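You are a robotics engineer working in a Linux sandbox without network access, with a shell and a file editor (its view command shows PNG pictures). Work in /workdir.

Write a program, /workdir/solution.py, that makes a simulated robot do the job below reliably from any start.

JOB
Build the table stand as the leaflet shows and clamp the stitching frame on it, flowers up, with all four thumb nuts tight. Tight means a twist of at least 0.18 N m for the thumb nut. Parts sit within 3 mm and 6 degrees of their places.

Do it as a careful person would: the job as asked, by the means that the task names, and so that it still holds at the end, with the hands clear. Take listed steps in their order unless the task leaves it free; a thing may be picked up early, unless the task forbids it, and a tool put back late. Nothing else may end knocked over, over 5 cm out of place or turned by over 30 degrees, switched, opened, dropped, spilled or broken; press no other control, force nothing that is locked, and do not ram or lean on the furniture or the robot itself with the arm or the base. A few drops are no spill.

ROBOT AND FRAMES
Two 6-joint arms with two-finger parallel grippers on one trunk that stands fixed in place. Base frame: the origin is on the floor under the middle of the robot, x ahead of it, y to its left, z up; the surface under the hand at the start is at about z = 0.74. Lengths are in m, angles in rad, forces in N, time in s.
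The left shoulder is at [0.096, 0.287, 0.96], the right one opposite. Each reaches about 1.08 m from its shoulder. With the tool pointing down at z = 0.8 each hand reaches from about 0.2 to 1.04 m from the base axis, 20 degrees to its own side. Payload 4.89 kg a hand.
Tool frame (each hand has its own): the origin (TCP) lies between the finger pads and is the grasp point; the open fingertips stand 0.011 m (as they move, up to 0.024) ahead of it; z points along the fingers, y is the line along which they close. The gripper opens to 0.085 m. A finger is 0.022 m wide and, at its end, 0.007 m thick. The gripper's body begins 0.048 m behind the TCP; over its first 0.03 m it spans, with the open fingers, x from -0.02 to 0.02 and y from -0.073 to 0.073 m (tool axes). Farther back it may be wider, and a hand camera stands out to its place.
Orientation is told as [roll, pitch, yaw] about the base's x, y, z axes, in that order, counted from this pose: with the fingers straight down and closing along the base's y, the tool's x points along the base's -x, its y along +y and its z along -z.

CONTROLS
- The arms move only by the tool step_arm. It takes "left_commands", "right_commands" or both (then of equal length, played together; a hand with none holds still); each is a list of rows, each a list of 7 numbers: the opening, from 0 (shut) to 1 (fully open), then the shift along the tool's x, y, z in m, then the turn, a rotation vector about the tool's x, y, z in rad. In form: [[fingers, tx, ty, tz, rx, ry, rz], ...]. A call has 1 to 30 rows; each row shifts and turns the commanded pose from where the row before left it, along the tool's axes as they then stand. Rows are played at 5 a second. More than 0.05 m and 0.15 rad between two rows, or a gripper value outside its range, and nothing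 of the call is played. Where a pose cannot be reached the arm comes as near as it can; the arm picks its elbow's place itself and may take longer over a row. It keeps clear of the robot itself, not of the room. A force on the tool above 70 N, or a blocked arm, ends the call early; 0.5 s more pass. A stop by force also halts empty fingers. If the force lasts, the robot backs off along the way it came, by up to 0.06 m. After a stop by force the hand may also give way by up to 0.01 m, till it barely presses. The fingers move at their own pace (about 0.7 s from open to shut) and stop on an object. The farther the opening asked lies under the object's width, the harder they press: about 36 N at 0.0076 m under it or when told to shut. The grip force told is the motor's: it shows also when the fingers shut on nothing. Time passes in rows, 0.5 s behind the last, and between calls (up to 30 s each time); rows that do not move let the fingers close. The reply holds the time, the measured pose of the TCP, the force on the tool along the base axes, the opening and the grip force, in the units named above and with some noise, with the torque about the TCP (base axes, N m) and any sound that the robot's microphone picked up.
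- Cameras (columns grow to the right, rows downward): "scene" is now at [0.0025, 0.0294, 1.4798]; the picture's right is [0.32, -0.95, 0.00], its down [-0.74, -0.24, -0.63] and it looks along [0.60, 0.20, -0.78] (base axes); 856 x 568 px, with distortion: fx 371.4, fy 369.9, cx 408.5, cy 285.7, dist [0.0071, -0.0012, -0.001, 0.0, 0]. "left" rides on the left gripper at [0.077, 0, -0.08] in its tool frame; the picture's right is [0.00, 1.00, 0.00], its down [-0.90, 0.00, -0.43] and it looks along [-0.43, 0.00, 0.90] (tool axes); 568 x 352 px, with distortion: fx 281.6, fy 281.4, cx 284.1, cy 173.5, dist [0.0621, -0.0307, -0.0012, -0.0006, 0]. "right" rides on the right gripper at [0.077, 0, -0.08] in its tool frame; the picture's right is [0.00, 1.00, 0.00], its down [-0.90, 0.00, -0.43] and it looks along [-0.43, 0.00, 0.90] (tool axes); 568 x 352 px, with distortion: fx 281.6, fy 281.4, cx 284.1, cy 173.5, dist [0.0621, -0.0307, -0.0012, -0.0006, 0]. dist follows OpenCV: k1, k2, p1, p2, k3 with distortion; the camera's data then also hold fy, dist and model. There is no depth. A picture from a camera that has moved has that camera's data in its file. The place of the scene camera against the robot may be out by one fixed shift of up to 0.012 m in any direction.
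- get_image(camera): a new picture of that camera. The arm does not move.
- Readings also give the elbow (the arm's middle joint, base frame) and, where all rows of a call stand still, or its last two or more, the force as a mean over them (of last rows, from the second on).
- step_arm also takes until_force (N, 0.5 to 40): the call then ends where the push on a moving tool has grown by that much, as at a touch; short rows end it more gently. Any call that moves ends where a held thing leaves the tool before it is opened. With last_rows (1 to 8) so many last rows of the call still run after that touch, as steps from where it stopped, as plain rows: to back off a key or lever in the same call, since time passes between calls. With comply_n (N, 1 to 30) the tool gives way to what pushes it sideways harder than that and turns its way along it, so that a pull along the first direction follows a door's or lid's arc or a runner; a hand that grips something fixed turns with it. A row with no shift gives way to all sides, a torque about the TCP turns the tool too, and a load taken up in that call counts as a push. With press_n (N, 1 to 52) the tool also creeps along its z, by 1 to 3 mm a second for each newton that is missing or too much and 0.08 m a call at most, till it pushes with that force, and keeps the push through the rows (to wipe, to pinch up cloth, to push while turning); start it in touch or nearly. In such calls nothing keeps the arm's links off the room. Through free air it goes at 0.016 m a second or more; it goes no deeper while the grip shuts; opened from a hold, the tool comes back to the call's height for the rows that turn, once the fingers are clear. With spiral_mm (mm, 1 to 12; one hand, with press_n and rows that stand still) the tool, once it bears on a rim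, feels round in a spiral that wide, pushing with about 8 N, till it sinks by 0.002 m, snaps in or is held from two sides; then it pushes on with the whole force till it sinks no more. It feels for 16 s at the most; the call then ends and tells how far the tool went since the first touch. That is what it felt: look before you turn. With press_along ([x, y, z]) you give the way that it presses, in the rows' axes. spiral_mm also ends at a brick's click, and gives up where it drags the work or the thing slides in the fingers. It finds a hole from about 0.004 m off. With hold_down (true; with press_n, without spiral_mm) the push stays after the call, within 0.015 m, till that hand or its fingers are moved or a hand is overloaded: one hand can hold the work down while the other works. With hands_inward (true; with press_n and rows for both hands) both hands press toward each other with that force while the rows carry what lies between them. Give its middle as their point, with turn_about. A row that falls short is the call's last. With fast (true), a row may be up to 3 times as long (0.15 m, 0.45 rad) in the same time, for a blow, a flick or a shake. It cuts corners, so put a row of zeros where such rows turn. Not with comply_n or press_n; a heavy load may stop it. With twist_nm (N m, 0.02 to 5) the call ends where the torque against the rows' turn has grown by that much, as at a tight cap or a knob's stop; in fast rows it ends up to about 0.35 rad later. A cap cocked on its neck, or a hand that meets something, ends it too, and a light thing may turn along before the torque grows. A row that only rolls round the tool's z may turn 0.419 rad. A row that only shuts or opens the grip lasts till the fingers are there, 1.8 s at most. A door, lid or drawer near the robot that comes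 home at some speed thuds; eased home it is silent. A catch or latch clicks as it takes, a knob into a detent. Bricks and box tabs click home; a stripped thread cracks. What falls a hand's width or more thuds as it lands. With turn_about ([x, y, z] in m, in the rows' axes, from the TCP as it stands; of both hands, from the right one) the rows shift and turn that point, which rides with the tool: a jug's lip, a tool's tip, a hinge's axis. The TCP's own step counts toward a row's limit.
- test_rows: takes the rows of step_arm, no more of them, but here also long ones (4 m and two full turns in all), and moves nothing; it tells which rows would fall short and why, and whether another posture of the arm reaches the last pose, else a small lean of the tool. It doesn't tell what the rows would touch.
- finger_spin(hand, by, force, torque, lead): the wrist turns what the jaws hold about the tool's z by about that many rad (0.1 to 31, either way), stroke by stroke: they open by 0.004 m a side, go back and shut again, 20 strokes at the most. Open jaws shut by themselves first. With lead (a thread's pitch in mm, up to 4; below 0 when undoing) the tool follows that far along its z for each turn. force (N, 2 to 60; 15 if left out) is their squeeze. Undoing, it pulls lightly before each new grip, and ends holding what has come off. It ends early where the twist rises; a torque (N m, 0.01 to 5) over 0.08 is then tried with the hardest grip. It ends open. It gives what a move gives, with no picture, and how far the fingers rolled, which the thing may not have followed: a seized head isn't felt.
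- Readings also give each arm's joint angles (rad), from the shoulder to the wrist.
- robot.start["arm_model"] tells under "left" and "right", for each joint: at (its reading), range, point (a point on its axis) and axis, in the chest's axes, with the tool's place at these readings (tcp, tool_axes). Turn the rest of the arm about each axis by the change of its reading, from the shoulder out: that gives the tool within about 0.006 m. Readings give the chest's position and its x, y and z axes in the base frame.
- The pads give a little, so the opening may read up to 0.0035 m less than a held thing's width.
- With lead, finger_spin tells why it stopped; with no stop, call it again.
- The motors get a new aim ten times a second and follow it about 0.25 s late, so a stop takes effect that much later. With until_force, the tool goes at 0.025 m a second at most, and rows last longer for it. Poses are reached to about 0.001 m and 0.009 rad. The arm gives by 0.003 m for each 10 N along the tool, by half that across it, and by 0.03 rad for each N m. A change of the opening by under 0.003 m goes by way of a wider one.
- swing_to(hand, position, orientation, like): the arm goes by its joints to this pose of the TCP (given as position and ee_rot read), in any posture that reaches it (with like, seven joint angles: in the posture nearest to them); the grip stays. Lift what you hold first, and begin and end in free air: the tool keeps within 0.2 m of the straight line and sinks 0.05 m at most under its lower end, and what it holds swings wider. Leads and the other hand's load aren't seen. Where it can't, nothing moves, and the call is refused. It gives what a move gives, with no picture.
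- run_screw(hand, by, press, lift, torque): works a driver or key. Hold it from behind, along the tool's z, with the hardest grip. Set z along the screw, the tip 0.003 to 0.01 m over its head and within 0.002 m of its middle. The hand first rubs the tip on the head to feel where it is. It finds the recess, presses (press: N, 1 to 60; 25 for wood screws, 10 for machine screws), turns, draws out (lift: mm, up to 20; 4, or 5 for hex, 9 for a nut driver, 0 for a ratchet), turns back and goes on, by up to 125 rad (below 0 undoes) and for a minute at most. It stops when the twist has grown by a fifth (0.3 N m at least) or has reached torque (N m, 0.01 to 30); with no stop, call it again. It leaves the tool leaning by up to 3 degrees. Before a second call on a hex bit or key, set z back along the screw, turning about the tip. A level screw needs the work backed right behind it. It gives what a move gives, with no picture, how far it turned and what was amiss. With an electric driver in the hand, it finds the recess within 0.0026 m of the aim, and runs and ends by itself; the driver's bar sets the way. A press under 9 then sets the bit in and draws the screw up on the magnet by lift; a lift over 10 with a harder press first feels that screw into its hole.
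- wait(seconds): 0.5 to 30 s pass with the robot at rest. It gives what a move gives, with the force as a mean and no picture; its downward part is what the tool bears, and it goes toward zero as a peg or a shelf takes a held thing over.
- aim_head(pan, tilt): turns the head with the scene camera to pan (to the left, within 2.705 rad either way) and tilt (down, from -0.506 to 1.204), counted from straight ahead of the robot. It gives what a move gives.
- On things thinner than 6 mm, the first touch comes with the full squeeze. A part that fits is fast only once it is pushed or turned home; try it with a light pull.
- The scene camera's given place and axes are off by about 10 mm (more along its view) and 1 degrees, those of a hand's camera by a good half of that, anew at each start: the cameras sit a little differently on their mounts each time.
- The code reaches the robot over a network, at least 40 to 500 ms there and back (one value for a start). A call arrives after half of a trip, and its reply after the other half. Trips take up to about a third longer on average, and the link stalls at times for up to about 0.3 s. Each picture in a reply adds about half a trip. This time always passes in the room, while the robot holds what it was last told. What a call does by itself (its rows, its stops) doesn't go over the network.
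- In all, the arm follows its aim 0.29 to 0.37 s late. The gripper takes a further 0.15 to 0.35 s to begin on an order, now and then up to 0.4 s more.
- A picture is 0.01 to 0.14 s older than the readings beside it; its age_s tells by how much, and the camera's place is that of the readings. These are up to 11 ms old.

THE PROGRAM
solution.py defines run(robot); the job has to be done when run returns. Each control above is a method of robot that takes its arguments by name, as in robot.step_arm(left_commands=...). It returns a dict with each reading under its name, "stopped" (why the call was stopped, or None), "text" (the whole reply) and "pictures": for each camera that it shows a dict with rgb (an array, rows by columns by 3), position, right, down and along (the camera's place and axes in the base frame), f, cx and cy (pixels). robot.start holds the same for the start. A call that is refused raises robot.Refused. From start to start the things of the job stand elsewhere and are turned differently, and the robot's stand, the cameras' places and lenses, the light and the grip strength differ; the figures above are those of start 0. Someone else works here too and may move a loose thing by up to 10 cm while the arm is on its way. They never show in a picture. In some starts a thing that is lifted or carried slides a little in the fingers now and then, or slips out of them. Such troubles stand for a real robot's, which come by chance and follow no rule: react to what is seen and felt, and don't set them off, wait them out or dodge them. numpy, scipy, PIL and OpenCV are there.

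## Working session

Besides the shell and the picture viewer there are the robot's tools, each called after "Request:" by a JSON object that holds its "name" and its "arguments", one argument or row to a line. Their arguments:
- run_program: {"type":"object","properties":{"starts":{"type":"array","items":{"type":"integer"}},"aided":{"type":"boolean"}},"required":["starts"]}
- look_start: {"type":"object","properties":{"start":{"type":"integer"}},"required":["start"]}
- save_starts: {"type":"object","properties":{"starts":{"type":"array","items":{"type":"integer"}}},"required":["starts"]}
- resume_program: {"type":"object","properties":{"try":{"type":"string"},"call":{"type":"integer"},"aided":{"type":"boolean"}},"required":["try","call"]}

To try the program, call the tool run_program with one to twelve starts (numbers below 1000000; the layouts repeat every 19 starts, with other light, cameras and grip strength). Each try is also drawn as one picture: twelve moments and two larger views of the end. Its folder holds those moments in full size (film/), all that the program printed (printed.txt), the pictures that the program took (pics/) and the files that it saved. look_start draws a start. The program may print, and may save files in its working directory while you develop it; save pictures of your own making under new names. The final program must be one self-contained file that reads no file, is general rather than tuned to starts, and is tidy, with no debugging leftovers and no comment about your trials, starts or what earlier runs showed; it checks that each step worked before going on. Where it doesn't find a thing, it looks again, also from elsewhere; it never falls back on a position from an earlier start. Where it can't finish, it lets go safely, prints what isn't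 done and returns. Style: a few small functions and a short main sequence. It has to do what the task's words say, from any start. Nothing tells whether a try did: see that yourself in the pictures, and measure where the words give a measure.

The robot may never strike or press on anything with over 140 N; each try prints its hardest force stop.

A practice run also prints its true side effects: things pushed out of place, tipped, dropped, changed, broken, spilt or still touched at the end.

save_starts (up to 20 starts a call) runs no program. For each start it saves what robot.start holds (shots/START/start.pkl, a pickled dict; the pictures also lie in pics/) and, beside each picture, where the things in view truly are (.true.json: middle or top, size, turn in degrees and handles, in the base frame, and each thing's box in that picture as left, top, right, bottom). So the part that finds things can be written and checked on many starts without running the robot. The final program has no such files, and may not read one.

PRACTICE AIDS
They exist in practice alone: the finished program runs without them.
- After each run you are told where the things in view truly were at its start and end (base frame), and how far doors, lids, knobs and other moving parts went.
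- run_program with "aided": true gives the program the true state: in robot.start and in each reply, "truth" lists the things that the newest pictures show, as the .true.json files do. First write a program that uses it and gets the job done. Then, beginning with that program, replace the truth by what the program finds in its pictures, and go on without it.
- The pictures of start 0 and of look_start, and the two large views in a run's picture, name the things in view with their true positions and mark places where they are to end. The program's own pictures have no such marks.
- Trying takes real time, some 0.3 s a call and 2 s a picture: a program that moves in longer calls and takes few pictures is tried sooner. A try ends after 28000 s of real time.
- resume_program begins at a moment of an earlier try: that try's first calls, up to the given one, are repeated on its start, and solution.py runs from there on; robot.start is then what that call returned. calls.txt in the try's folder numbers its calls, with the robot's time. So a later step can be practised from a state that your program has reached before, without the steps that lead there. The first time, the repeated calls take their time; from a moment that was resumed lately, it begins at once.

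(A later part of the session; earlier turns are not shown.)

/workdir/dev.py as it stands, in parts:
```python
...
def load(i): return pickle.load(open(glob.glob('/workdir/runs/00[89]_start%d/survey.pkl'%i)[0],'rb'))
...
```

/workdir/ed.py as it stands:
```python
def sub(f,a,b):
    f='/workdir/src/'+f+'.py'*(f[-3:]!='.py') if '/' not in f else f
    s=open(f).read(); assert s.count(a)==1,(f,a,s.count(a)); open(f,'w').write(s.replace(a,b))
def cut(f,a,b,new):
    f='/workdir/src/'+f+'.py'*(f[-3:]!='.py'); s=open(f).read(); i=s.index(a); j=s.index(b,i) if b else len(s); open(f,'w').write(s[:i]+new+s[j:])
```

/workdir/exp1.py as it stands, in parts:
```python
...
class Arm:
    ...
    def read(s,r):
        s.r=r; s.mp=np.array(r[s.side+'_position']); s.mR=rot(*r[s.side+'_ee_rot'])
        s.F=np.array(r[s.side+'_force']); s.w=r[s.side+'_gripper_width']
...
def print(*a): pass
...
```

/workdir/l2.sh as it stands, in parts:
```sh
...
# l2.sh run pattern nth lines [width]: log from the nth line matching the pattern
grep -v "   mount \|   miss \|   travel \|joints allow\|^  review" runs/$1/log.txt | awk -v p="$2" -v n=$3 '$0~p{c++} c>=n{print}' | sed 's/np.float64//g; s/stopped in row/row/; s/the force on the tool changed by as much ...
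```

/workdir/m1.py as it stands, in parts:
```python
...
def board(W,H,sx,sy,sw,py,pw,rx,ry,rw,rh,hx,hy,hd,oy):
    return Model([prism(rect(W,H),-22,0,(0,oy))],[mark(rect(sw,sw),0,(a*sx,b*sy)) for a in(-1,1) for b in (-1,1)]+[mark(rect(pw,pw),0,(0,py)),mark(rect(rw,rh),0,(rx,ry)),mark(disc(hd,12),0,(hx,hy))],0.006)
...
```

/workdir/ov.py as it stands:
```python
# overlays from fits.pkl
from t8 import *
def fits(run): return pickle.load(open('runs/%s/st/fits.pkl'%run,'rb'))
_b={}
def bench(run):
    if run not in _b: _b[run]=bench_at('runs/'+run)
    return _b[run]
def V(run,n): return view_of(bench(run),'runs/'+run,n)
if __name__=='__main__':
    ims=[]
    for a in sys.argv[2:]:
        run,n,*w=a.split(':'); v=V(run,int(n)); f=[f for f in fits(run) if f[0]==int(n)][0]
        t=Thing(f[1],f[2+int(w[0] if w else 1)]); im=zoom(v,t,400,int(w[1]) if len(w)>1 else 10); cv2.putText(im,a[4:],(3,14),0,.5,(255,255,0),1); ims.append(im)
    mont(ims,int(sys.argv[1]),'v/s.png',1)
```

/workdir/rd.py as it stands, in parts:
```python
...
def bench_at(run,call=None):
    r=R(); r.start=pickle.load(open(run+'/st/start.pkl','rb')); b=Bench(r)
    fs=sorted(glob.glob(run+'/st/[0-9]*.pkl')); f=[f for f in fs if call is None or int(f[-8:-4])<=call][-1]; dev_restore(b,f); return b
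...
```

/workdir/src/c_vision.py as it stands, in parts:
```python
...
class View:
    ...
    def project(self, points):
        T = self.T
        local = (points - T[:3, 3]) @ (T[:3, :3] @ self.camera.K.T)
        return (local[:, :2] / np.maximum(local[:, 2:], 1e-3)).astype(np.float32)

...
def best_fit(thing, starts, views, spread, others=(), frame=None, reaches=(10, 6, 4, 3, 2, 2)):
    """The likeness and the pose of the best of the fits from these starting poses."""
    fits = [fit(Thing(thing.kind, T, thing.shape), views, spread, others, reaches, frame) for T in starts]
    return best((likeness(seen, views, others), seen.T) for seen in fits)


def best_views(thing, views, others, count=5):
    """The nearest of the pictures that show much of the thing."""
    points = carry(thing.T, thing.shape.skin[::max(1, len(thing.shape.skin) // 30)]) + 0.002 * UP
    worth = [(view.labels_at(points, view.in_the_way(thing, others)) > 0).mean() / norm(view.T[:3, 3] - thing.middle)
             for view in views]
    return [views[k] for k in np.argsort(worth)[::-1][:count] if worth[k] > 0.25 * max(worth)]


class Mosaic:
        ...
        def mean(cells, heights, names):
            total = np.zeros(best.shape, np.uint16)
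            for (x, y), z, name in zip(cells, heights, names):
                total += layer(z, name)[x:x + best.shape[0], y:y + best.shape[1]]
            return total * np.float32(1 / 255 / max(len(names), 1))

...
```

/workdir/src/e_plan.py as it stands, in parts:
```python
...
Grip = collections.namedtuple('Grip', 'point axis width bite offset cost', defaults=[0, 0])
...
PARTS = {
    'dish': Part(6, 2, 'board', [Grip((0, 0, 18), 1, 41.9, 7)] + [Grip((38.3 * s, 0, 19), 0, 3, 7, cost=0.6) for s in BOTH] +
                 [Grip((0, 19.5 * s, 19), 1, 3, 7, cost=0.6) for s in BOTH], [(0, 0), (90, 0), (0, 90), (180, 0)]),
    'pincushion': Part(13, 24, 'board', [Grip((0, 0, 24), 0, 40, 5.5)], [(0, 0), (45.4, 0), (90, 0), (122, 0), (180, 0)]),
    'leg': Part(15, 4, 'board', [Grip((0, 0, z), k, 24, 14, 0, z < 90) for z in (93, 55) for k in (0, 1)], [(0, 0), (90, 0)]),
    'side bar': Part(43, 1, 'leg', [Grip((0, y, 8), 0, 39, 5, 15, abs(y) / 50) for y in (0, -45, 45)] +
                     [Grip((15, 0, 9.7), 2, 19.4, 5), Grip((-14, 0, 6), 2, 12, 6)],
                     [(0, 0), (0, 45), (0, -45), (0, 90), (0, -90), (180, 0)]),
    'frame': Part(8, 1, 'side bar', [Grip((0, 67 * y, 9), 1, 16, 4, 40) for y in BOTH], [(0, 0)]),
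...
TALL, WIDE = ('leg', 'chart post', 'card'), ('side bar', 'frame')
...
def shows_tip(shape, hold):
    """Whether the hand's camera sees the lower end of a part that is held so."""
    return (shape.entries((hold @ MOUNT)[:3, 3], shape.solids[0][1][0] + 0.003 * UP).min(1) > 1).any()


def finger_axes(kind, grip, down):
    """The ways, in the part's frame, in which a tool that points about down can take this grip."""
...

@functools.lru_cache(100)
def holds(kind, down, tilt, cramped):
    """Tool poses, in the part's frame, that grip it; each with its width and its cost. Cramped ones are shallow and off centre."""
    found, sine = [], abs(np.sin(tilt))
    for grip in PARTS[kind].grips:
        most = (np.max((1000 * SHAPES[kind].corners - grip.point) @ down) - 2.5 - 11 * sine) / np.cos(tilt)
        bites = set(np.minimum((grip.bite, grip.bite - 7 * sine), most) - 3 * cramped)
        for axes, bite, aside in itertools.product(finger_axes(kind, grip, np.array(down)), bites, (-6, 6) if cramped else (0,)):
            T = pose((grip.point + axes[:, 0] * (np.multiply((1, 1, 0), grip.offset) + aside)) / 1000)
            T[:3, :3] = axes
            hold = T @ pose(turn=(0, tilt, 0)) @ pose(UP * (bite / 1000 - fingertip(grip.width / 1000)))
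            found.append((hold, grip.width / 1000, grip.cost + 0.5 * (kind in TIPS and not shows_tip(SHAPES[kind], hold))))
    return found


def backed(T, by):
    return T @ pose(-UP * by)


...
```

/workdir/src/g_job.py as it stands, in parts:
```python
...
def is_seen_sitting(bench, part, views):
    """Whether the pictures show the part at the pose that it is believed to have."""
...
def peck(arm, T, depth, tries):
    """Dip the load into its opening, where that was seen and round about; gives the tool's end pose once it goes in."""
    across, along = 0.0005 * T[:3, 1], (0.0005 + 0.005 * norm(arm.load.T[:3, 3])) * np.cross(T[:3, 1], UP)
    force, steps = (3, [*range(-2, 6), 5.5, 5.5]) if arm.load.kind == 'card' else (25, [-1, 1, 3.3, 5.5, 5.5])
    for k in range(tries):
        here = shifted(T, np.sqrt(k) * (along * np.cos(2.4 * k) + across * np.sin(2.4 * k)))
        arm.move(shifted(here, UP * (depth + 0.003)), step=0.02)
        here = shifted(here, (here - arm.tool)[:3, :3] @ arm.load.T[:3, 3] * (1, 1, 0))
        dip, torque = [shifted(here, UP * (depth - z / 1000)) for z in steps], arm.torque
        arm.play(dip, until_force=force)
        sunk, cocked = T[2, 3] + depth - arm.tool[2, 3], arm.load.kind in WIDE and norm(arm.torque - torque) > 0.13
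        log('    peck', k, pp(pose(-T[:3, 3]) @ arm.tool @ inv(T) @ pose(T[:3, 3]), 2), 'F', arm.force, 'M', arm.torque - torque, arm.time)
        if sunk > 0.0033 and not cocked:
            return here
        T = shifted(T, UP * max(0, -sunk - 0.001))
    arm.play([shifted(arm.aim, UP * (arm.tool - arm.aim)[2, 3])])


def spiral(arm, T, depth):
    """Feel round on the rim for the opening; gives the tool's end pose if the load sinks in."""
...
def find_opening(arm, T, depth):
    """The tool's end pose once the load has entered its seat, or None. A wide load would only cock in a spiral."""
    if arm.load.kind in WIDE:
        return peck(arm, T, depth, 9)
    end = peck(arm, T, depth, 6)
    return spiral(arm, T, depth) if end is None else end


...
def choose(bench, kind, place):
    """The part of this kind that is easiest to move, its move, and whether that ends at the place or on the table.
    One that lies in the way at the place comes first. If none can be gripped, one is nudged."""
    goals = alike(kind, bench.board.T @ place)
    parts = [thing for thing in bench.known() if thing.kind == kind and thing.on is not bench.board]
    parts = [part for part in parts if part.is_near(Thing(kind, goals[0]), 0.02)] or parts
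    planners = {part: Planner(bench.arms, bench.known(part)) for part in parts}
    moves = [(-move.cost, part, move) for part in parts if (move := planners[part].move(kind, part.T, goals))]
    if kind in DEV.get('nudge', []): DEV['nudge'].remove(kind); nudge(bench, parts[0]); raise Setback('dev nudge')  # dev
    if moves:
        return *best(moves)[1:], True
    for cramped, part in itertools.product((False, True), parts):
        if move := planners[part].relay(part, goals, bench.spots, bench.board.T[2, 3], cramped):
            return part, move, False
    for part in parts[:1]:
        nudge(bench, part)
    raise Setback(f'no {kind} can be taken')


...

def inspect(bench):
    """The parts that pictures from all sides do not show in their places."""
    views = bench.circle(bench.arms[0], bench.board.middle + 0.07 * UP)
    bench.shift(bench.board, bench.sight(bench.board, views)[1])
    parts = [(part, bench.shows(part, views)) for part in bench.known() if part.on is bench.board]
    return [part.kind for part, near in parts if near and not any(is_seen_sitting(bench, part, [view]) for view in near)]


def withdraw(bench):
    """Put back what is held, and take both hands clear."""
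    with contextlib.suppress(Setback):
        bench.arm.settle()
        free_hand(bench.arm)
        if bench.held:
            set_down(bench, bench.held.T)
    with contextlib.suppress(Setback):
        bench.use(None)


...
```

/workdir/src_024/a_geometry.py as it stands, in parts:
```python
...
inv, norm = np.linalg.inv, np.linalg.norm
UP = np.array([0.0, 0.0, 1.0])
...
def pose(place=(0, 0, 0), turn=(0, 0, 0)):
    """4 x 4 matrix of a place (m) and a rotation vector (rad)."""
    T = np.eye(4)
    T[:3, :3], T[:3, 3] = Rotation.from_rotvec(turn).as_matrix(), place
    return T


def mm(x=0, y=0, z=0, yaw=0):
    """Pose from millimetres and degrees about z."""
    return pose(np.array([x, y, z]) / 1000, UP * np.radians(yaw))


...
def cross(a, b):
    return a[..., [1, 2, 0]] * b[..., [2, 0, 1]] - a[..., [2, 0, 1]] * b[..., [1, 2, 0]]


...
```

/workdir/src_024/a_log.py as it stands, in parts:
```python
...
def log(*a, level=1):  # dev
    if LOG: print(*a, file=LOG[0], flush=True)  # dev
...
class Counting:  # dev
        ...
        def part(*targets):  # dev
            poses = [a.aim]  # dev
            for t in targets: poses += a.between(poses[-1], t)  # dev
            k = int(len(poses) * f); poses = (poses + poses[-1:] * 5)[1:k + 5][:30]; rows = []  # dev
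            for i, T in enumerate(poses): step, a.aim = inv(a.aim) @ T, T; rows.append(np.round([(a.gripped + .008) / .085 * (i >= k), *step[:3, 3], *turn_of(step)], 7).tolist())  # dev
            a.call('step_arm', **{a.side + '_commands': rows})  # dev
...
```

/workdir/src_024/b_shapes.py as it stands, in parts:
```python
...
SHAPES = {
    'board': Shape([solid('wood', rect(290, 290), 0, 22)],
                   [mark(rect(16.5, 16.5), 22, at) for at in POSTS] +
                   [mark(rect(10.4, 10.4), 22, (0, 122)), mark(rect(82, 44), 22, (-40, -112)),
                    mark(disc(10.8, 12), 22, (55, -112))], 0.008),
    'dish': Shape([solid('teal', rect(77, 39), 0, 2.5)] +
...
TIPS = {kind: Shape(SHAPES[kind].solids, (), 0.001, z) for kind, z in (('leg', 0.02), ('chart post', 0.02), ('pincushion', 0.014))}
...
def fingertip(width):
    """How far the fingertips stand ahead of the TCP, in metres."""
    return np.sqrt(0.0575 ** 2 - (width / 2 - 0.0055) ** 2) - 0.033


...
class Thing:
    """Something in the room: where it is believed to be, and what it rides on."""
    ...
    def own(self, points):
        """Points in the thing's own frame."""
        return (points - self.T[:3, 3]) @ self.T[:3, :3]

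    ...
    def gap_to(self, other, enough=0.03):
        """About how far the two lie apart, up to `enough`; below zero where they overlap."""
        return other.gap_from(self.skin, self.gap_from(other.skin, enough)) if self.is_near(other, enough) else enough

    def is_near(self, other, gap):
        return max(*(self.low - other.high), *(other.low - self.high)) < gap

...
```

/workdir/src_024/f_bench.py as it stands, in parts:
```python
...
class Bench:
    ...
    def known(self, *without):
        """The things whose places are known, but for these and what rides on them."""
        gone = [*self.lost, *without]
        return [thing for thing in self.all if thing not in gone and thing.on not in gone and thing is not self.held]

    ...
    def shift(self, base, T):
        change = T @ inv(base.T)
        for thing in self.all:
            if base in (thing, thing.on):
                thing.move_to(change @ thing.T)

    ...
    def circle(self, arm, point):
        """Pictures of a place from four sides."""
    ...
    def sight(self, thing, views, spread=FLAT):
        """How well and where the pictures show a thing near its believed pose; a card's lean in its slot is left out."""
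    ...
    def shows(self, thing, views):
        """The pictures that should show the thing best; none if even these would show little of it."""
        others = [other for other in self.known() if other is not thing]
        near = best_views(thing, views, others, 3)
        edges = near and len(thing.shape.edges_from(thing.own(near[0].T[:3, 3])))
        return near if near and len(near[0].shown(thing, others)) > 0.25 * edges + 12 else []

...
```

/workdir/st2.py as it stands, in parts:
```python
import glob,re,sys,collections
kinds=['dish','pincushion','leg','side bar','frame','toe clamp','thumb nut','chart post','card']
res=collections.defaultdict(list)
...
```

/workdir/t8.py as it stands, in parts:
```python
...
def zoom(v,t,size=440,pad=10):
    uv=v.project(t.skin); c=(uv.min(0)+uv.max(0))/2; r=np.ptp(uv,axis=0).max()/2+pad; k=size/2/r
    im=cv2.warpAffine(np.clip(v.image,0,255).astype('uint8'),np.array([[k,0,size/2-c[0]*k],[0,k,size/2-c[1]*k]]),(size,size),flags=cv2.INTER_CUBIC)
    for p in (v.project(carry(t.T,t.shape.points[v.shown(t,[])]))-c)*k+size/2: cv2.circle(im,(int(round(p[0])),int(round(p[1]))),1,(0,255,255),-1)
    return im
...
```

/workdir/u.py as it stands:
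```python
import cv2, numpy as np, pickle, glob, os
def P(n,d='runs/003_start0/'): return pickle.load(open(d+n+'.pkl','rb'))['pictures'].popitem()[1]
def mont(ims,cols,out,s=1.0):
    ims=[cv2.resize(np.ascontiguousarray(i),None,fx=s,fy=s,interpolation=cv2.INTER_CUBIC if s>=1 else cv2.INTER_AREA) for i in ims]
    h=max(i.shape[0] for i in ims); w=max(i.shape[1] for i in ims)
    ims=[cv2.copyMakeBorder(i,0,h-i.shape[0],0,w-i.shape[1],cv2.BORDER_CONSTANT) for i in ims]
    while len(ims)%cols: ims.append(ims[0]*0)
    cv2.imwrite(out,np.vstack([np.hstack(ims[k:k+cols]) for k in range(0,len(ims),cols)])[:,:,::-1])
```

View /workdir/v/s.png

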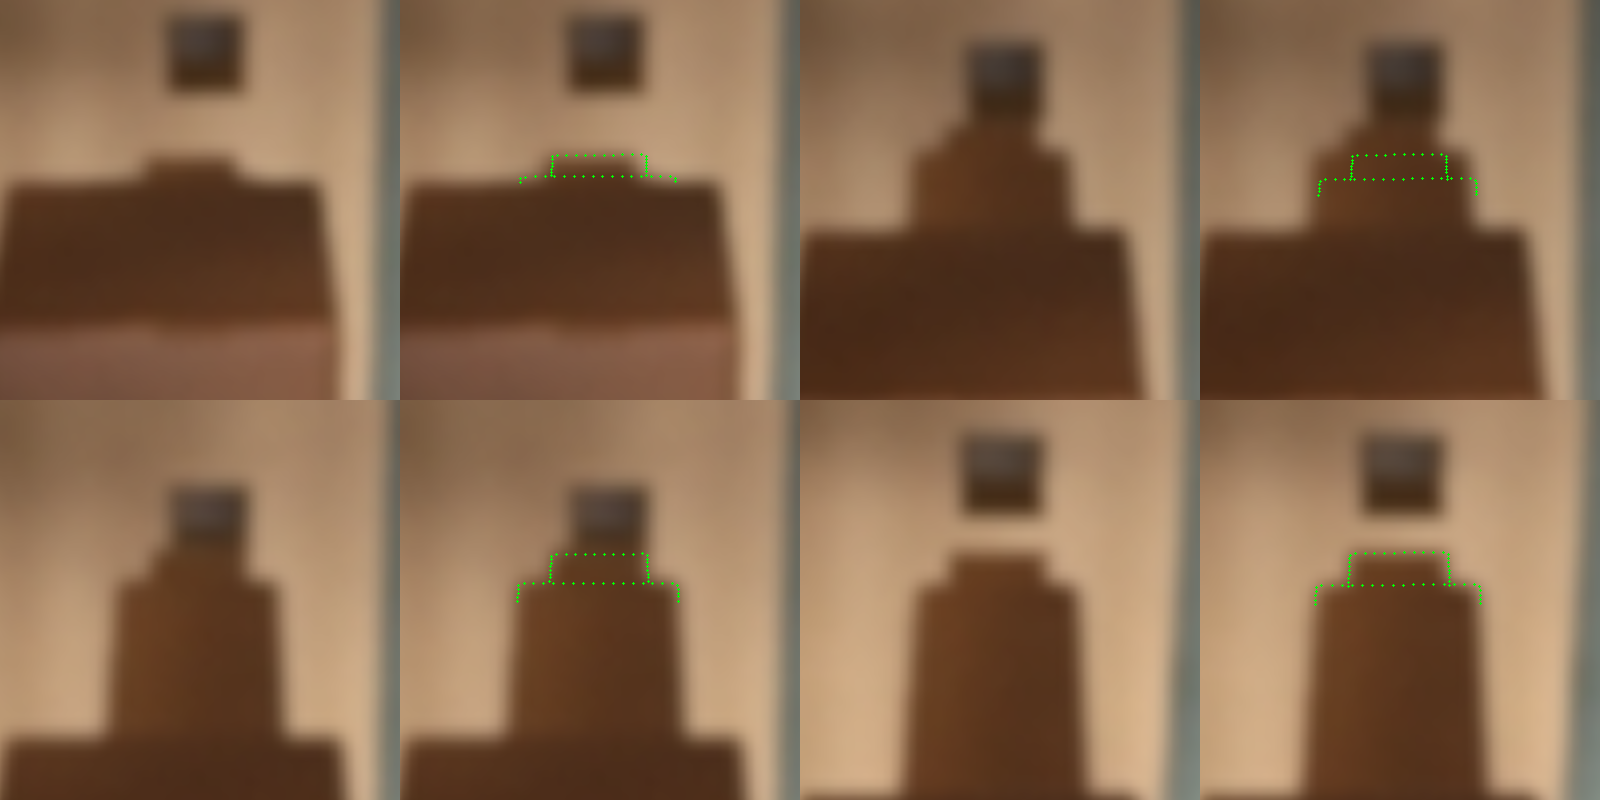

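```bash
cd /workdir && export OMP_NUM_THREADS=1 OPENBLAS_NUM_THREADS=1 && cat > st3.py <<'E'
import glob,re,sys,collections
kinds=['dish','pincushion','leg','side bar','frame','toe clamp','thumb nut','chart post','card']
for f in sorted(glob.glob('runs/0[12][0-9]_start*/log.txt')):
    if f<'runs/018': continue
    L=open(f).read().split('\n'); k=None; out=[]
    for i,l in enumerate(L):
        k=next((q for q in kinds if l.startswith(q+' [')),k)
        if l.startswith('    spiral'):
            nxt=[x for x in L[i+1:i+6] if not x.startswith(('   stopped','      miss','   TEXT'))][0]
            out.append((k,'OK' if nxt.startswith('    lower') else 'no'))
    if out: print(f.split('/')[1],out)
E
python st3.py
cat > t35.py <<'E'
# tip fits vs. where the part finally went in
from ov import *
import re,ast
kinds=['dish','pincushion','leg','side bar','frame','toe clamp','thumb nut','chart post','card']
rows=[]
for f in sorted(glob.glob('runs/02[2346]_start*/log.txt')):
    run=f.split('/')[1]; L=open(f).read().split('\n'); pic=None; k=None; tip=None
    try: F=fits(run)
    except Exception: continue
    for l in L:
        if any(l.startswith(q+' [') for q in kinds): k=next(q for q in kinds if l.startswith(q+' [')); direct=' True ' in l; tip=None
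        if l.startswith('      pic'): pic=int(l.split()[1])
        if l.startswith('  tip'): tip=(pic,float(l.split()[1])); np_=0
        if l.startswith('    peck') and tip: np_+=1; pk=ast.literal_eval(l[l.index('['):l.index(']')+1]); off=np.array(pk[:2])
        if l.startswith('    spiral'): tip=None
        if l.startswith('    lower') and tip and direct and k in sys.argv[1:]:
            v=V(run,tip[0]); fs=[x for x in F if x[0]==tip[0]]; T0,T1=fs[1][2],fs[1][3]; used=T1 if tip[1]>.5 else T0
            true=used[:2,3]*1000-off   # where the tip really was, by the peck that went in
            res=[(T0[:2,3]*1000-true),(used[:2,3]*1000-true)]; sc=[]
            t=Thing(k,T0,TIPS[k]); own=inv(v.tool)@T0; lever=norm(own[:3,3])
            for lat in (0.0003,0.001):
                starts=[v.tool@pose(turn=(s2/lever,s/lever,0))@own for s in np.linspace(-.005,.005,9) for s2 in ((0,) if lat<.0005 else (-.001,0,.001))]
                s,T=best_fit(t,starts,[v],(0,0,0,lat/lever,.002/lever,0),(),v.tool,(2,2,2)); res.append(T[:2,3]*1000-true); sc.append(s)
            R=v.tool[:2,:2]; res=[r@R for r in res]
            print(run,k,np_,np.round(sc,2),'none',res[0],'old',res[2],'new',res[3]); rows.append(np.r_[res[0],res[1],res[2],res[3]]); tip=None
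rows=np.array(rows); print(rows.mean(0),rows.std(0))
E
python t35.py 'chart post'; python t35.py leg | tail -1;  python t35.py pincushion | tail -12
```

```text
018_start42 [('chart post', 'no'), ('chart post', 'no')]
018_start44 [('toe clamp', 'no')]
018_start49 [('pincushion', 'OK')]
018_start52 [('leg', 'no'), ('leg', 'no'), ('leg', 'OK')]
023_start106 [('pincushion', 'OK')]
023_start107 [('leg', 'no'), ('leg', 'no'), ('leg', 'no'), ('leg', 'no')]
026_start303 [('toe clamp', 'no')]
026_start305 [('pincushion', 'OK'), ('toe clamp', 'no'), ('toe clamp', 'no'), ('toe clamp', 'no'), ('toe clamp', 'no')]
026_start306 [('chart post', 'OK')]
026_start311 [('chart post', 'no'), ('chart post', 'no'), ('chart post', 'no')]
022_start2 chart post 1 [0.37 0.39] none [-0.16  0.5 ] old [-0.46  0.6 ] new [-0.4   0.75]
022_start44 chart post 1 [0.2 0.2] none [-0.28 -0.17] old [-0.96 -0.17] new [-0.96 -0.18]
022_start47 chart post 1 [0.55 0.55] none [ 0.05 -0.12] old [ 0.97 -0.12] new [ 0.96 -1.11]
022_start48 chart post 1 [0.34 0.34] none [0.03 1.54] old [-0.32  1.55] new [-0.32  1.56]
022_start52 chart post 1 [0.26 0.42] none [-0.36 -0.17] old [-0.46 -0.07] new [-0.48  1.18]
023_start103 chart post 1 [0.49 0.49] none [-0.54  1.33] old [1.63 1.33] new [1.63 1.34]
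023_start104 chart post 1 [0.61 0.61] none [-1.77 -0.88] old [ 0.04 -0.88] new [ 0.04 -0.88]
023_start2 chart post 1 [0.32 0.31] none [ 0.31 -0.25] old [-0.66 -0.34] new [-0.69 -1.01]
023_start48 chart post 2 [0.25 0.33] none [1.15 1.43] old [0.67 1.62] new [0.65 2.23]
023_start52 chart post 1 [0.32 0.35] none [-0.2   0.27] old [-0.4   0.36] new [-0.33  0.46]
026_start307 chart post 1 [0.36 0.4 ] none [ 0.2  -0.39] old [ 0.   -0.42] new [-0.02 -0.31]
026_start311 chart post 1 [0.41 0.42] none [-0.53  0.55] old [-0.48  0.49] new [-0.48  0.44]
026_start312 chart post 1 [0.24 0.26] none [ 0.92 -1.17] old [ 0.74 -1.17] new [ 0.77 -2.16]
026_start315 chart post 1 [0.72 0.72] none [-0.03 -0.05] old [-0.06 -0.01] new [-0.04  0.01]
[-0.09  0.17  0.11  0.18  0.02  0.2   0.02  0.17] [0.66 0.79 0.53 0.79 0.7  0.82 0.7  1.17]
[-0.17 -0.02 -0.31 -0.04 -0.33 -0.05 -0.34 -0.07] [0.48 0.48 0.45 0.46 0.51 0.47 0.51 0.52]
024_start209 pincushion 1 [0. 0.] none [-0.26 -0.28] old [-5.23 -0.28] new [-5.23  0.72]
026_start301 pincushion 1 [0. 0.] none [-0.52 -0.35] old [-5.51 -0.35] new [-5.51  0.64]
026_start303 pincushion 1 [0.73 0.73] none [-0.56 -0.15] old [-0.74 -0.27] new [-0.72 -0.33]
026_start304 pincushion 1 [0. 0.] none [-0.32 -0.17] old [-5.29 -0.17] new [-5.29  0.82]
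026_start306 pincushion 1 [0. 0.] none [-0.32 -0.55] old [-5.31 -0.55] new [-5.31  0.45]
026_start307 pincushion 1 [0. 0.] none [-0.43  0.06] old [-5.41  0.06] new [-5.41  1.06]
026_start309 pincushion 1 [0. 0.] none [-0.3   0.97] old [-5.29  0.97] new [-5.28  1.97]
026_start311 pincushion 3 [0.65 0.69] none [-1.31 -0.13] old [-1.28 -0.19] new [-1.26 -0.15]
026_start312 pincushion 1 [0. 0.] none [-0.01 -0.31] old [-5.   -0.31] new [-5.    0.69]
026_start315 pincushion 1 [0. 0.] none [-0.57 -0.01] old [-5.55 -0.01] new [-5.55  0.99]
026_start317 pincushion 1 [0. 0.] none [-0.3  -0.41] old [-5.04 -0.41] new [-5.04  0.56]
[-0.52  0.06 -0.56  0.08 -4.77  0.08 -4.61  0.86] [0.45 0.54 0.35 0.53 1.7  0.53 1.8  0.59]
```

```bash
cd /workdir && grep -v 'mount \[\|miss\|review\|travel\| pic \|====\|recall\|  stand\|  seat' runs/026_start305/log.txt | sed 's/the force on the tool changed by as much as was asked; the commanded//' | cut -c1-170 | awk '/DROP toe/{f++} f>0' | tail -78
```

```text
toe clamp [-115.0, 86.0, 128.0, 0.0, 0.0, 0.0] True 1.08 left [405.4, 4.0, 739.8, 0.0, 0.0, 1.2] [11.1, -0.0, 27.0, 168.0, 0.0, -90.0] 0.033 
  seen 0.83 [0.0, 1.1, 0.0, 0.0, 0.0, 0.1]
  gripped 23.9 of 24.0 [0.6 0.3 0.3] 955.4 32.0
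  in hand 0.78 [-0.4, 0.1, 0.0, -0.0, 0.0, 0.0] of 0.78 0.82 0.85
    peck 0 [0.82, -0.04, 28.69, 0.0, -0.17, 0.09] F [ 1.9  0.9 13. ] M [0.1  0.13 0.04] 966.8
    peck 1 [-0.38, 0.36, 28.5, 0.0, -0.17, 0.03] F [ 0.9  0.9 13.7] M [0.03 0.21 0.  ] 970.0
    peck 2 [0.62, -0.84, 27.6, 0.0, -0.17, 0.03] F [ 1.8  0.5 12.3] M [0.08 0.15 0.  ] 973.2
    peck 3 [2.32, 0.86, 27.2, -0.11, -0.28, 0.12] F [ 2.4 -1.1 11.4] M [0.03 0.07 0.12] 976.3
    peck 4 [-0.58, 0.46, 27.7, 0.0, -0.06, 0.03] F [ 0.5 -0.4 11.4] M [0.   0.15 0.  ] 979.5
    peck 5 [2.92, -0.24, 26.8, -0.0, -0.29, 0.03] F [ 3.8 -0.5 10. ] M [ 0.02  0.07 -0.01] 982.7
    spiral [-0.48, -2.64, 28.29, 0.28, -0.18, 2.61] [ 4.   1.2 11.2] 1002.4 ["left joints allow a turn about the tool's z of: [2.967, -2.967]", 'the left tool went since 
  in hand 0.82 [-0.7, -0.0, -0.0, 0.0, 0.0, -0.0] of 0.82 0.83 0.82
    peck 0 [1.58, -0.61, 27.93, -0.39, 0.01, 0.13] F [ 1.6 -1.1 14. ] M [-0.06  0.16  0.02] 1008.7
    peck 1 [-0.12, -0.21, 27.43, -0.33, 0.12, 0.14] F [ 0.8  0.6 13.6] M [ 0.04  0.14 -0.03] 1011.9
    peck 2 [0.88, -1.01, 26.83, -0.28, 0.18, 0.15] F [ 0.8 -0.7 11.8] M [0.   0.2  0.04] 1015.0
    peck 3 [0.88, -0.11, 27.03, -0.28, 0.12, 0.15] F [ 0.2 -0.3 12.1] M [0.06 0.18 0.  ] 1018.2
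    peck 4 [-0.02, -0.31, 27.13, -0.5, 0.01, 0.1] F [ 2.  -1.2 13.6] M [-0.11  0.14  0.  ] 1021.4
    peck 5 [2.88, -0.81, 26.43, -0.28, 0.06, 0.09] F [ 1.7 -1.  11.1] M [0.06 0.15 0.02] 1024.6
    spiral [4.88, -2.01, 26.43, 0.11, -0.17, 1.61] [1.9 2.4 8.3] 1044.3 ["left joints allow a turn about the tool's z of: [2.967, -2.967]", 'the left tool went since the 
  in hand 0.83 [-0.8, -0.1, -2.1, -0.0, 5.9, -0.0] of 0.47 0.5 0.83
    peck 0 [0.98, -0.35, 27.45, -0.39, 0.25, -0.08] F [ 2.1  0.6 14.4] M [0.   0.05 0.02] 1050.6
    peck 1 [1.08, -0.45, 27.35, -0.39, 0.25, -0.08] F [ 1.7 -0.4 12.3] M [ 0.08  0.12 -0.08] 1053.7
    peck 2 [1.18, -0.75, 27.15, -0.39, 0.25, -0.08] F [ 1.4  0.8 12.8] M [ 0.04  0.14 -0.05] 1056.9
    peck 3 [2.68, 0.15, 27.15, -0.29, -0.32, 0.42] F [ 2.8 -0.4 11.7] M [ 0.05  0.07 -0.01] 1060.1
    peck 4 [-0.42, -0.35, 27.75, -0.29, -0.38, 0.42] F [ 2.9  0.6 11.3] M [-0.02  0.11 -0.04] 1063.2
    peck 5 [2.78, -0.05, 27.45, -0.12, -0.55, 0.35] F [ 2.  -0.7 10.3] M [-0.06  0.07  0.01] 1066.4
    spiral [-2.52, -1.05, 28.05, -0.4, -0.55, 1.53] [ 1.1 -2.5  7.9] 1086.3 ["left joints allow a turn about the tool's z of: [2.967, -2.967]", 'the left tool went since 
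  in hand 0.85 [-1.3, -0.0, -2.4, 0.0, 6.5, -0.0] of 0.35 0.36 0.85
    peck 0 [0.56, -0.08, 22.16, 0.15, 0.39, 0.32] F [-0.4  0.1  2. ] M [ 0.    0.08 -0.01] 1092.5
   stopped stopped in row 4 (left hand):  p [ 1.   0.1 -0.4] [673.4, 276.6, 911.7, 179.8, 24.2, 179.7] 0.0239
    lower [0.55, -0.14, 20.86, 0.15, 0.28, 0.32] [ 1.   0.1 -0.4] [-0.01 -0.03 -0.01] 1093.9 True
   stopped stopped in row 6 (left hand):  p [0.3 0.7 0.5] [673.6, 276.6, 908.6, 179.8, 24.2, 179.2] 0.0239
    lower [0.75, -0.14, 17.76, 0.2, 0.28, -0.17] [0.3 0.7 0.5] [-0.01  0.04  0.01] 1095.7 True
    borne True 17.75555255566119
SETBACK the toe clamp does not go in
TRUTH 187 {'name': 'toe clamp', 'centre': [0.68, 0.213, 0.962], 'size': [0.024, 0.046, 0.02], 'yaw': 6.0, 'tilt': 39, 'foot_top_z': [0.939, 0.984]}
TRUTH 226 {'name': 'toe clamp', 'centre': [0.635, 0.27, 0.888], 'size': [0.024, 0.046, 0.02], 'yaw': -85.0, 'tilt': 0, 'foot_top_z': [0.878, 0.898]}
  in hand 0.82 [-2.9, 0.0, -0.4, -0.0, 6.2, 0.0] of 0.37 0.47 0.82
    peck 0 [0.49, 0.4, 5.46, -0.04, -0.11, -0.05] F [-1.  -0.2  0.4] M [-0.01  0.01 -0.04] 1128.1
   stopped stopped in row 3 (left hand):  p [ 0.3 -1.2  1.7] [406.0, 6.6, 765.7, -179.9, 30.6, -88.7] 0.0239
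    lower [0.73, -0.22, 4.66, -0.04, -0.11, -0.05] [ 0.3 -1.2  1.7] [0.01 0.02 0.03] 1129.4 True
    lower [0.63, -0.22, 4.56, 0.48, -0.0, 0.01] [-1.   6.  15.7] [ 0.19  0.11 -0.02] 1131.2 False
    borne True 4.555727495592632
toe clamp [-115.0, 86.0, 128.0, 0.0, 0.0, 0.0] True 1.08 left [405.4, 5.1, 739.8, 0.0, 0.0, 1.3] [11.1, -0.0, 28.5, 168.0, 0.0, -90.0] 0.033 
  seen 0.84 [0.3, 1.4, 0.0, 0.0, 0.0, -0.2]
  gripped 23.6 of 24.0 [0.  0.9 0.4] 1145.7 32.0
  in hand 0.82 [-0.0, -0.0, -0.0, 0.0, 0.0, -0.0] of 0.82 0.85 0.85
    peck 0 [1.37, 0.6, 27.9, -0.12, -0.29, 0.32] F [ 1.5  1.2 13.6] M [0.22 0.19 0.01] 1157.1
    peck 1 [0.17, 0.1, 27.1, -0.12, -0.17, 0.38] F [ 0.8 -0.2 13.3] M [-0.08  0.17  0.02] 1160.3
    peck 2 [0.57, -0.4, 26.1, -0.01, -0.52, 0.35] F [-0.6 -1.2 11. ] M [-0.02 -0.06 -0.03] 1163.5
    peck 3 [1.17, 0.8, 21.6, 0.1, -0.17, 0.43] F [ 0.3 -0.5 -1. ] M [ 0.06 -0.01  0.06] 1166.6
   stopped stopped in row 5 (left hand):  p [0. 0. 1.] [677.5, 277.3, 914.8, 179.9, 12.5, 179.8] 0.0236
    lower [1.26, 0.13, 16.8, 0.1, -0.17, 0.43] [0. 0. 1.] [-0.02  0.03  0.02] 1168.3 True
   stopped stopped in row 7 (left hand):  p [ 2.2 -0.8  1.6] [676.8, 277.6, 911.6, -179.8, 12.8, 179.3] 0.0236
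    lower [0.56, 0.43, 13.6, -0.18, -0.46, -0.2] [ 2.2 -0.8  1.6] [-0.04 -0.07  0.01] 1170.2 True
    borne True 13.604886056854726
   TEXT step_arm ['heard: thud']
  search board 1 11 []
  search thumb nut 9 4 [(0.55, [402.0, 174.0, 762.0, 0.0, 0.0, 12.0]), (0.37, [793.0, 62.0, 775.0, 90.0, 0.0, 126.0])]
  search board 1 11 [(0.4, [583.0, 162.0, 740.0, 0.0, 0.0, -91.0])]
  search thumb nut 9 4 [(0.54, [476.0, -186.0, 740.0, 0.0, 0.0, -14.0]), (0.52, [520.0, -53.0, 740.0, 0.0, 0.0, -25.0])]
  search board 1 11 [(0.4, [583.0, 162.0, 740.0, 0.0, 0.0, -91.0])]
  search thumb nut 9 4 [(0.54, [476.0, -186.0, 740.0, 0.0, 0.0, -14.0]), (0.52, [520.0, -53.0, 740.0, 0.0, 0.0, -25.0])]
  search thumb nut 117 1 []
SETBACK the stand is not found
  search board 1 11 [(0.41, [583.0, 162.0, 740.0, 0.0, 0.0, -91.0])]
  search board 1 11 [(0.47, [583.0, 162.0, 740.0, 0.0, 0.0, -91.0])]
  search board 1 11 [(0.47, [583.0, 162.0, 740.0, 0.0, 0.0, -91.0])]
SETBACK the stand is not found
  search board 1 11 [(0.39, [583.0, 162.0, 740.0, 0.0, 0.0, -91.0])]
  search board 1 11 [(0.45, [583.0, 162.0, 740.0, 0.0, 0.0, -91.0])]
  search board 1 11 [(0.45, [583.0, 162.0, 740.0, 0.0, 0.0, -91.0])]
SETBACK the stand is not found
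  in hand 0.38 [-0.0, -0.0, -1.7, 0.0, 0.0, -0.0] of 0.32 0.38 0.39
    peck 0 [-0.11, 0.2, 6.58, -0.0, 0.21, -0.3] F [ 0.   0.  -0.5] M [-0.02 -0.01  0.01] 1482.2
   stopped stopped in row 5 (left hand):  p [0.3 0.8 0.6] [405.1, 13.5, 770.0, 179.8, 12.4, -89.3] 0.0236
    lower [-0.55, 0.2, 1.68, 0.05, 0.21, -0.29] [0.3 0.8 0.6] [ 0.03 -0.01 -0.04] 1483.8 True
    borne True 1.6818779571482478
```

```bash
cd /workdir && export OMP_NUM_THREADS=1 OPENBLAS_NUM_THREADS=1 && grep -n 'TRUTH\|DROP' runs/026_start304/log.txt | tail -4 | cut -c1-250; python - <<'E'
from ov import *
ims=[]
run='026_start311'; b=bench_at('runs/'+run)
for f in fits(run)[-6:-3]:
    t=Thing(f[1],f[2])
for n in (127,128,129,130):
    v=V(run,n); im=zoom(v,t,300,40); ims.append(im)
run='026_start304'; b=bench_at('runs/'+run)
t=Thing('thumb nut',mm(785,140,745))
vs=[V(run,n) for n in range(105,181)]
for v in best_views(t,vs,b.known(),8):
    uv=v.project(t.middle[None])[0]; k=5
    ims.append(cv2.warpAffine(np.clip(v.image,0,255).astype('uint8'),np.array([[k,0,150-uv[0]*k],[0,k,150-uv[1]*k]]),(300,300),flags=cv2.INTER_CUBIC))
mont(ims,4,'v/s.png',1)
E
```

```text
569:DROP thumb nut [730.6, 144.7, 979.3, 180.0, 0.3, 164.8]
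```

View /workdir/v/s.png

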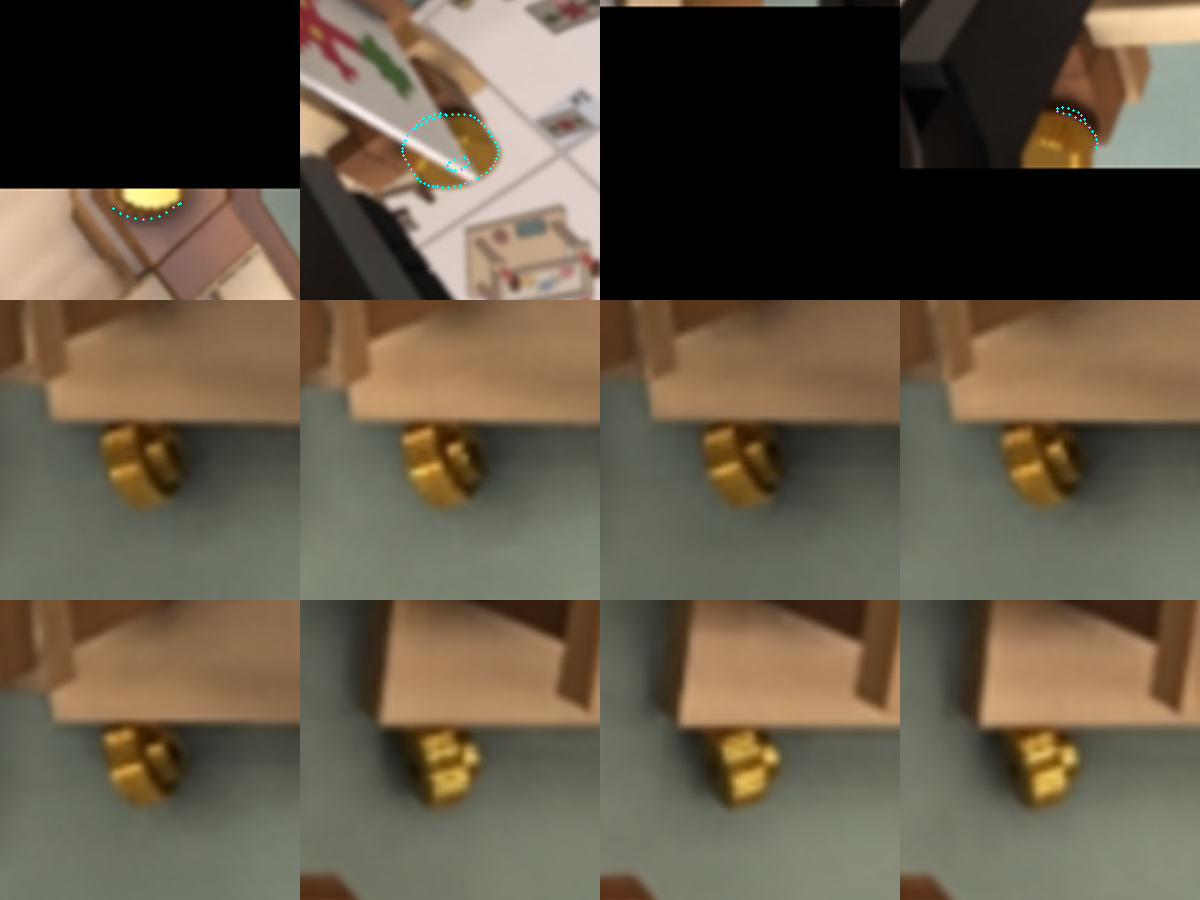

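```bash
cd /workdir && export OMP_NUM_THREADS=1 OPENBLAS_NUM_THREADS=1 && cp -r src src_026
python - <<'E'
from ed import *
sub('e_plan',"""[Grip((0, 0, z), k, 24, 14, 0, z < 90) for z in (93, 55) for k in (0, 1)], [(0, 0), (90, 0)]),""",
"""[Grip((0, 0, z), k, 24, 14, 0, z < 90) for z in (93, 55) for k in (0, 1)] +
                [Grip((0, 0, 125), k, 6, 7, cost=1.5) for k in (0, 1)], [(0, 0), (90, 0)]),""")
sub('e_plan',"[(0, 0), (0, 45), (0, -45), (0, 90), (0, -90), (180, 0)]),","[(0, 0), (0, 45), (0, -45), (0, 90), (0, -90), (90, 0), (-90, 0), (180, -6.2)]),")
cut('e_plan','@functools.lru_cache(100)','def backed','''@functools.lru_cache(100)
def holds(kind, down, tilt, cramped):
    """Tool poses, in the part's frame, that grip it; each with its width and its cost. Cramped ones are shallow and off centre.
    Where the table is in the way, tilted fingers grip with their lower corners."""
    found, sine = [], np.sin(tilt)
    for grip in PARTS[kind].grips:
        most = (np.max((1000 * SHAPES[kind].corners - grip.point) @ down) - 2.5 - 11 * abs(sine)) / np.cos(tilt)
        bites = set(np.minimum((grip.bite, grip.bite - 7 * abs(sine)), max(most, 1.5)) - 3 * cramped)
        for axes, bite, aside in itertools.product(finger_axes(kind, grip, np.array(down)), bites, (-6, 6) if cramped else (0,)):
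            T = pose((grip.point + axes[:, 0] * (np.multiply((1, 1, 0), grip.offset) + aside)) / 1000)
            T[:3, :3], raised = axes, max(0, bite - most) * np.cos(tilt) / (sine + 1e-9)
            hold = T @ pose(turn=(0, tilt, 0)) @ mm(raised, 0, bite - 1000 * fingertip(grip.width / 1000))
            cost = grip.cost + 0.5 * (kind in TIPS and not shows_tip(SHAPES[kind], hold))
            found += [(hold, grip.width / 1000, cost)] * int(abs(raised) < 9.5)
    return found


''')
sub('g_job',"""    across, along = 0.0005 * T[:3, 1], (0.0005 + 0.005 * norm(arm.load.T[:3, 3])) * np.cross(T[:3, 1], UP)
""","""    lever = norm(arm.load.T[:3, 3])
    across, along = (0.0005 + 0.0015 * lever) * T[:3, 1], (0.0005 + 0.004 * lever) * np.cross(T[:3, 1], UP)
""")
sub('g_job','''or None. A wide load would only cock in a spiral."""
    if arm.load.kind in WIDE:
        return peck(arm, T, depth, 9)''','''or None. A long load would only cock in a spiral."""
    if arm.load.kind in WIDE + TALL:
        return peck(arm, T, depth, 9)''')
sub('g_job',"if part.is_near(Thing(kind, goals[0]), 0.02)] or parts","if part.gap_to(Thing(kind, goals[0])) < 0.005] or parts")
cut('g_job','def inspect','def withdraw','''def inspect(bench):
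    """The parts that pictures from all sides do not show in their places, not even from close by."""
    def in_doubt(part, views):
        near = bench.shows(part, views)
        return near and not any(is_seen_sitting(bench, part, [view]) for view in near)

    views = bench.circle(bench.arms[0], bench.board.middle + 0.07 * UP)
    bench.shift(bench.board, bench.sight(bench.board, views)[1])
    parts = [part for part in bench.known() if part.on is bench.board and in_doubt(part, views)]
    return [part.kind for part in parts if in_doubt(part, bench.circle(bench.arms[0], part.middle))]


''')
E
cat ed.py; cat t28.py; cat t33.py | head -40; cat dev.py
```

```text
def sub(f,a,b):
    f='/workdir/src/'+f+'.py'*(f[-3:]!='.py') if '/' not in f else f
    s=open(f).read(); assert s.count(a)==1,(f,a,s.count(a)); open(f,'w').write(s.replace(a,b))
def cut(f,a,b,new):
    f='/workdir/src/'+f+'.py'*(f[-3:]!='.py'); s=open(f).read(); i=s.index(a); j=s.index(b,i) if b else len(s); open(f,'w').write(s[:i]+new+s[j:])
from t26 import *
import dev
CASES['107']=('023_start107','leg',None,None,(825,38,772))
class O:
    def write(s,t): sys.stdout.write(t.replace('np.float64','').replace('.0,',','))
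    def flush(s): pass
def L(*a,level=1):
    if 'review' not in a[0]: print(*a,file=O())
dev.log=L
for key in sys.argv[1:]:
    b,part,views,truth=case(key); t0=time.time(); print('==',key)
    b.review(views[:4]); print('lost',[t.kind for t in b.lost],round(time.time()-t0))
    if b.lost: b.review(views); print('lost',[t.kind for t in b.lost],round(time.time()-t0)); b.seek(views,True,.5,truth+.05)
    print('lost',[t.kind for t in b.lost],round(time.time()-t0),[(t.middle-truth)*1000 for t in b.known() if t.kind==part.kind and norm(t.middle-truth)<.05])
    dev.LOG.append(0); os.makedirs('st',exist_ok=True); dev.CALLS[:]=[int(key),0,0]; dev.dev_save(b,''); dev.LOG.pop()
from t26 import *
for key in sys.argv[1:]:
    if key=='101':
        b=bench_at('runs/023_start101',400); kind='thumb nut'; truth=np.array([.631,.036,.745])
        part=min((t for t in b.all if t.kind==kind and t.on is not b.board),key=lambda t:norm(t.middle-truth)); part.move_to(mm(631,36,739)); b.lost=[]
    else:
        run,kind,a,z,truth=CASES[key]; b=bench_at('runs/'+run); dev_restore(b,'st/%04d.pkl'%int(key))
        part=min((t for t in b.known() if t.kind==kind),key=lambda t:norm(t.middle-np.array(truth)/1000))
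    t0=time.time(); p=Planner(b.arms,b.known(part)).push(part,b.spots)
    print(key,pp(part.T,0),'board',pp(b.board.T,0),p and (p[0].side,pp(p[1],0),p[2]*1000),round(time.time()-t0),flush=True)
import glob,pickle,json,time,sys,os
for f in sorted(glob.glob('/workdir/src/[a-%s]_*.py'%os.environ.get('UPTO','z'))): exec(compile(open(f).read(),f,'exec'))
from u import mont
np.set_printoptions(precision=2,suppress=True,linewidth=200)
def load(i): return pickle.load(open(glob.glob('/workdir/runs/00[89]_start%d/survey.pkl'%i)[0],'rb'))
def truth(i):
    out={}
    for f in glob.glob('/workdir/shots/%d/pics/*.true.json'%i):
        for t in json.load(open(f))['things']: out[t['name'],tuple(t['centre'])]=t
    return list(out.values())
def draw(v,things,others=()):
    im=cv2.resize(np.clip(v.image,0,255).astype('uint8'),None,fx=2,fy=2,interpolation=cv2.INTER_CUBIC)
    for t in things:
        X=carry(t.T,t.shape.points[v.shown(t,[o for o in others if o is not t])])
        for p in v.project(X)*2+.5: cv2.circle(im,(int(round(p[0])),int(round(p[1]))),1,(255,0,255),-1)
    return im
def crop(v,t,others=(),size=280,pad=12):
    im=draw(v,[t],others); uv=v.project(carry(t.T,t.shape.corners))*2; c=(uv.min(0)+uv.max(0))/2; r=min(np.ptp(uv,axis=0).max()/2+pad*2,600)
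    return cv2.warpAffine(im,np.array([[size/2/r,0,size/2-c[0]*size/2/r],[0,size/2/r,size/2-c[1]*size/2/r]]),(size,size),flags=cv2.INTER_LINEAR)
```

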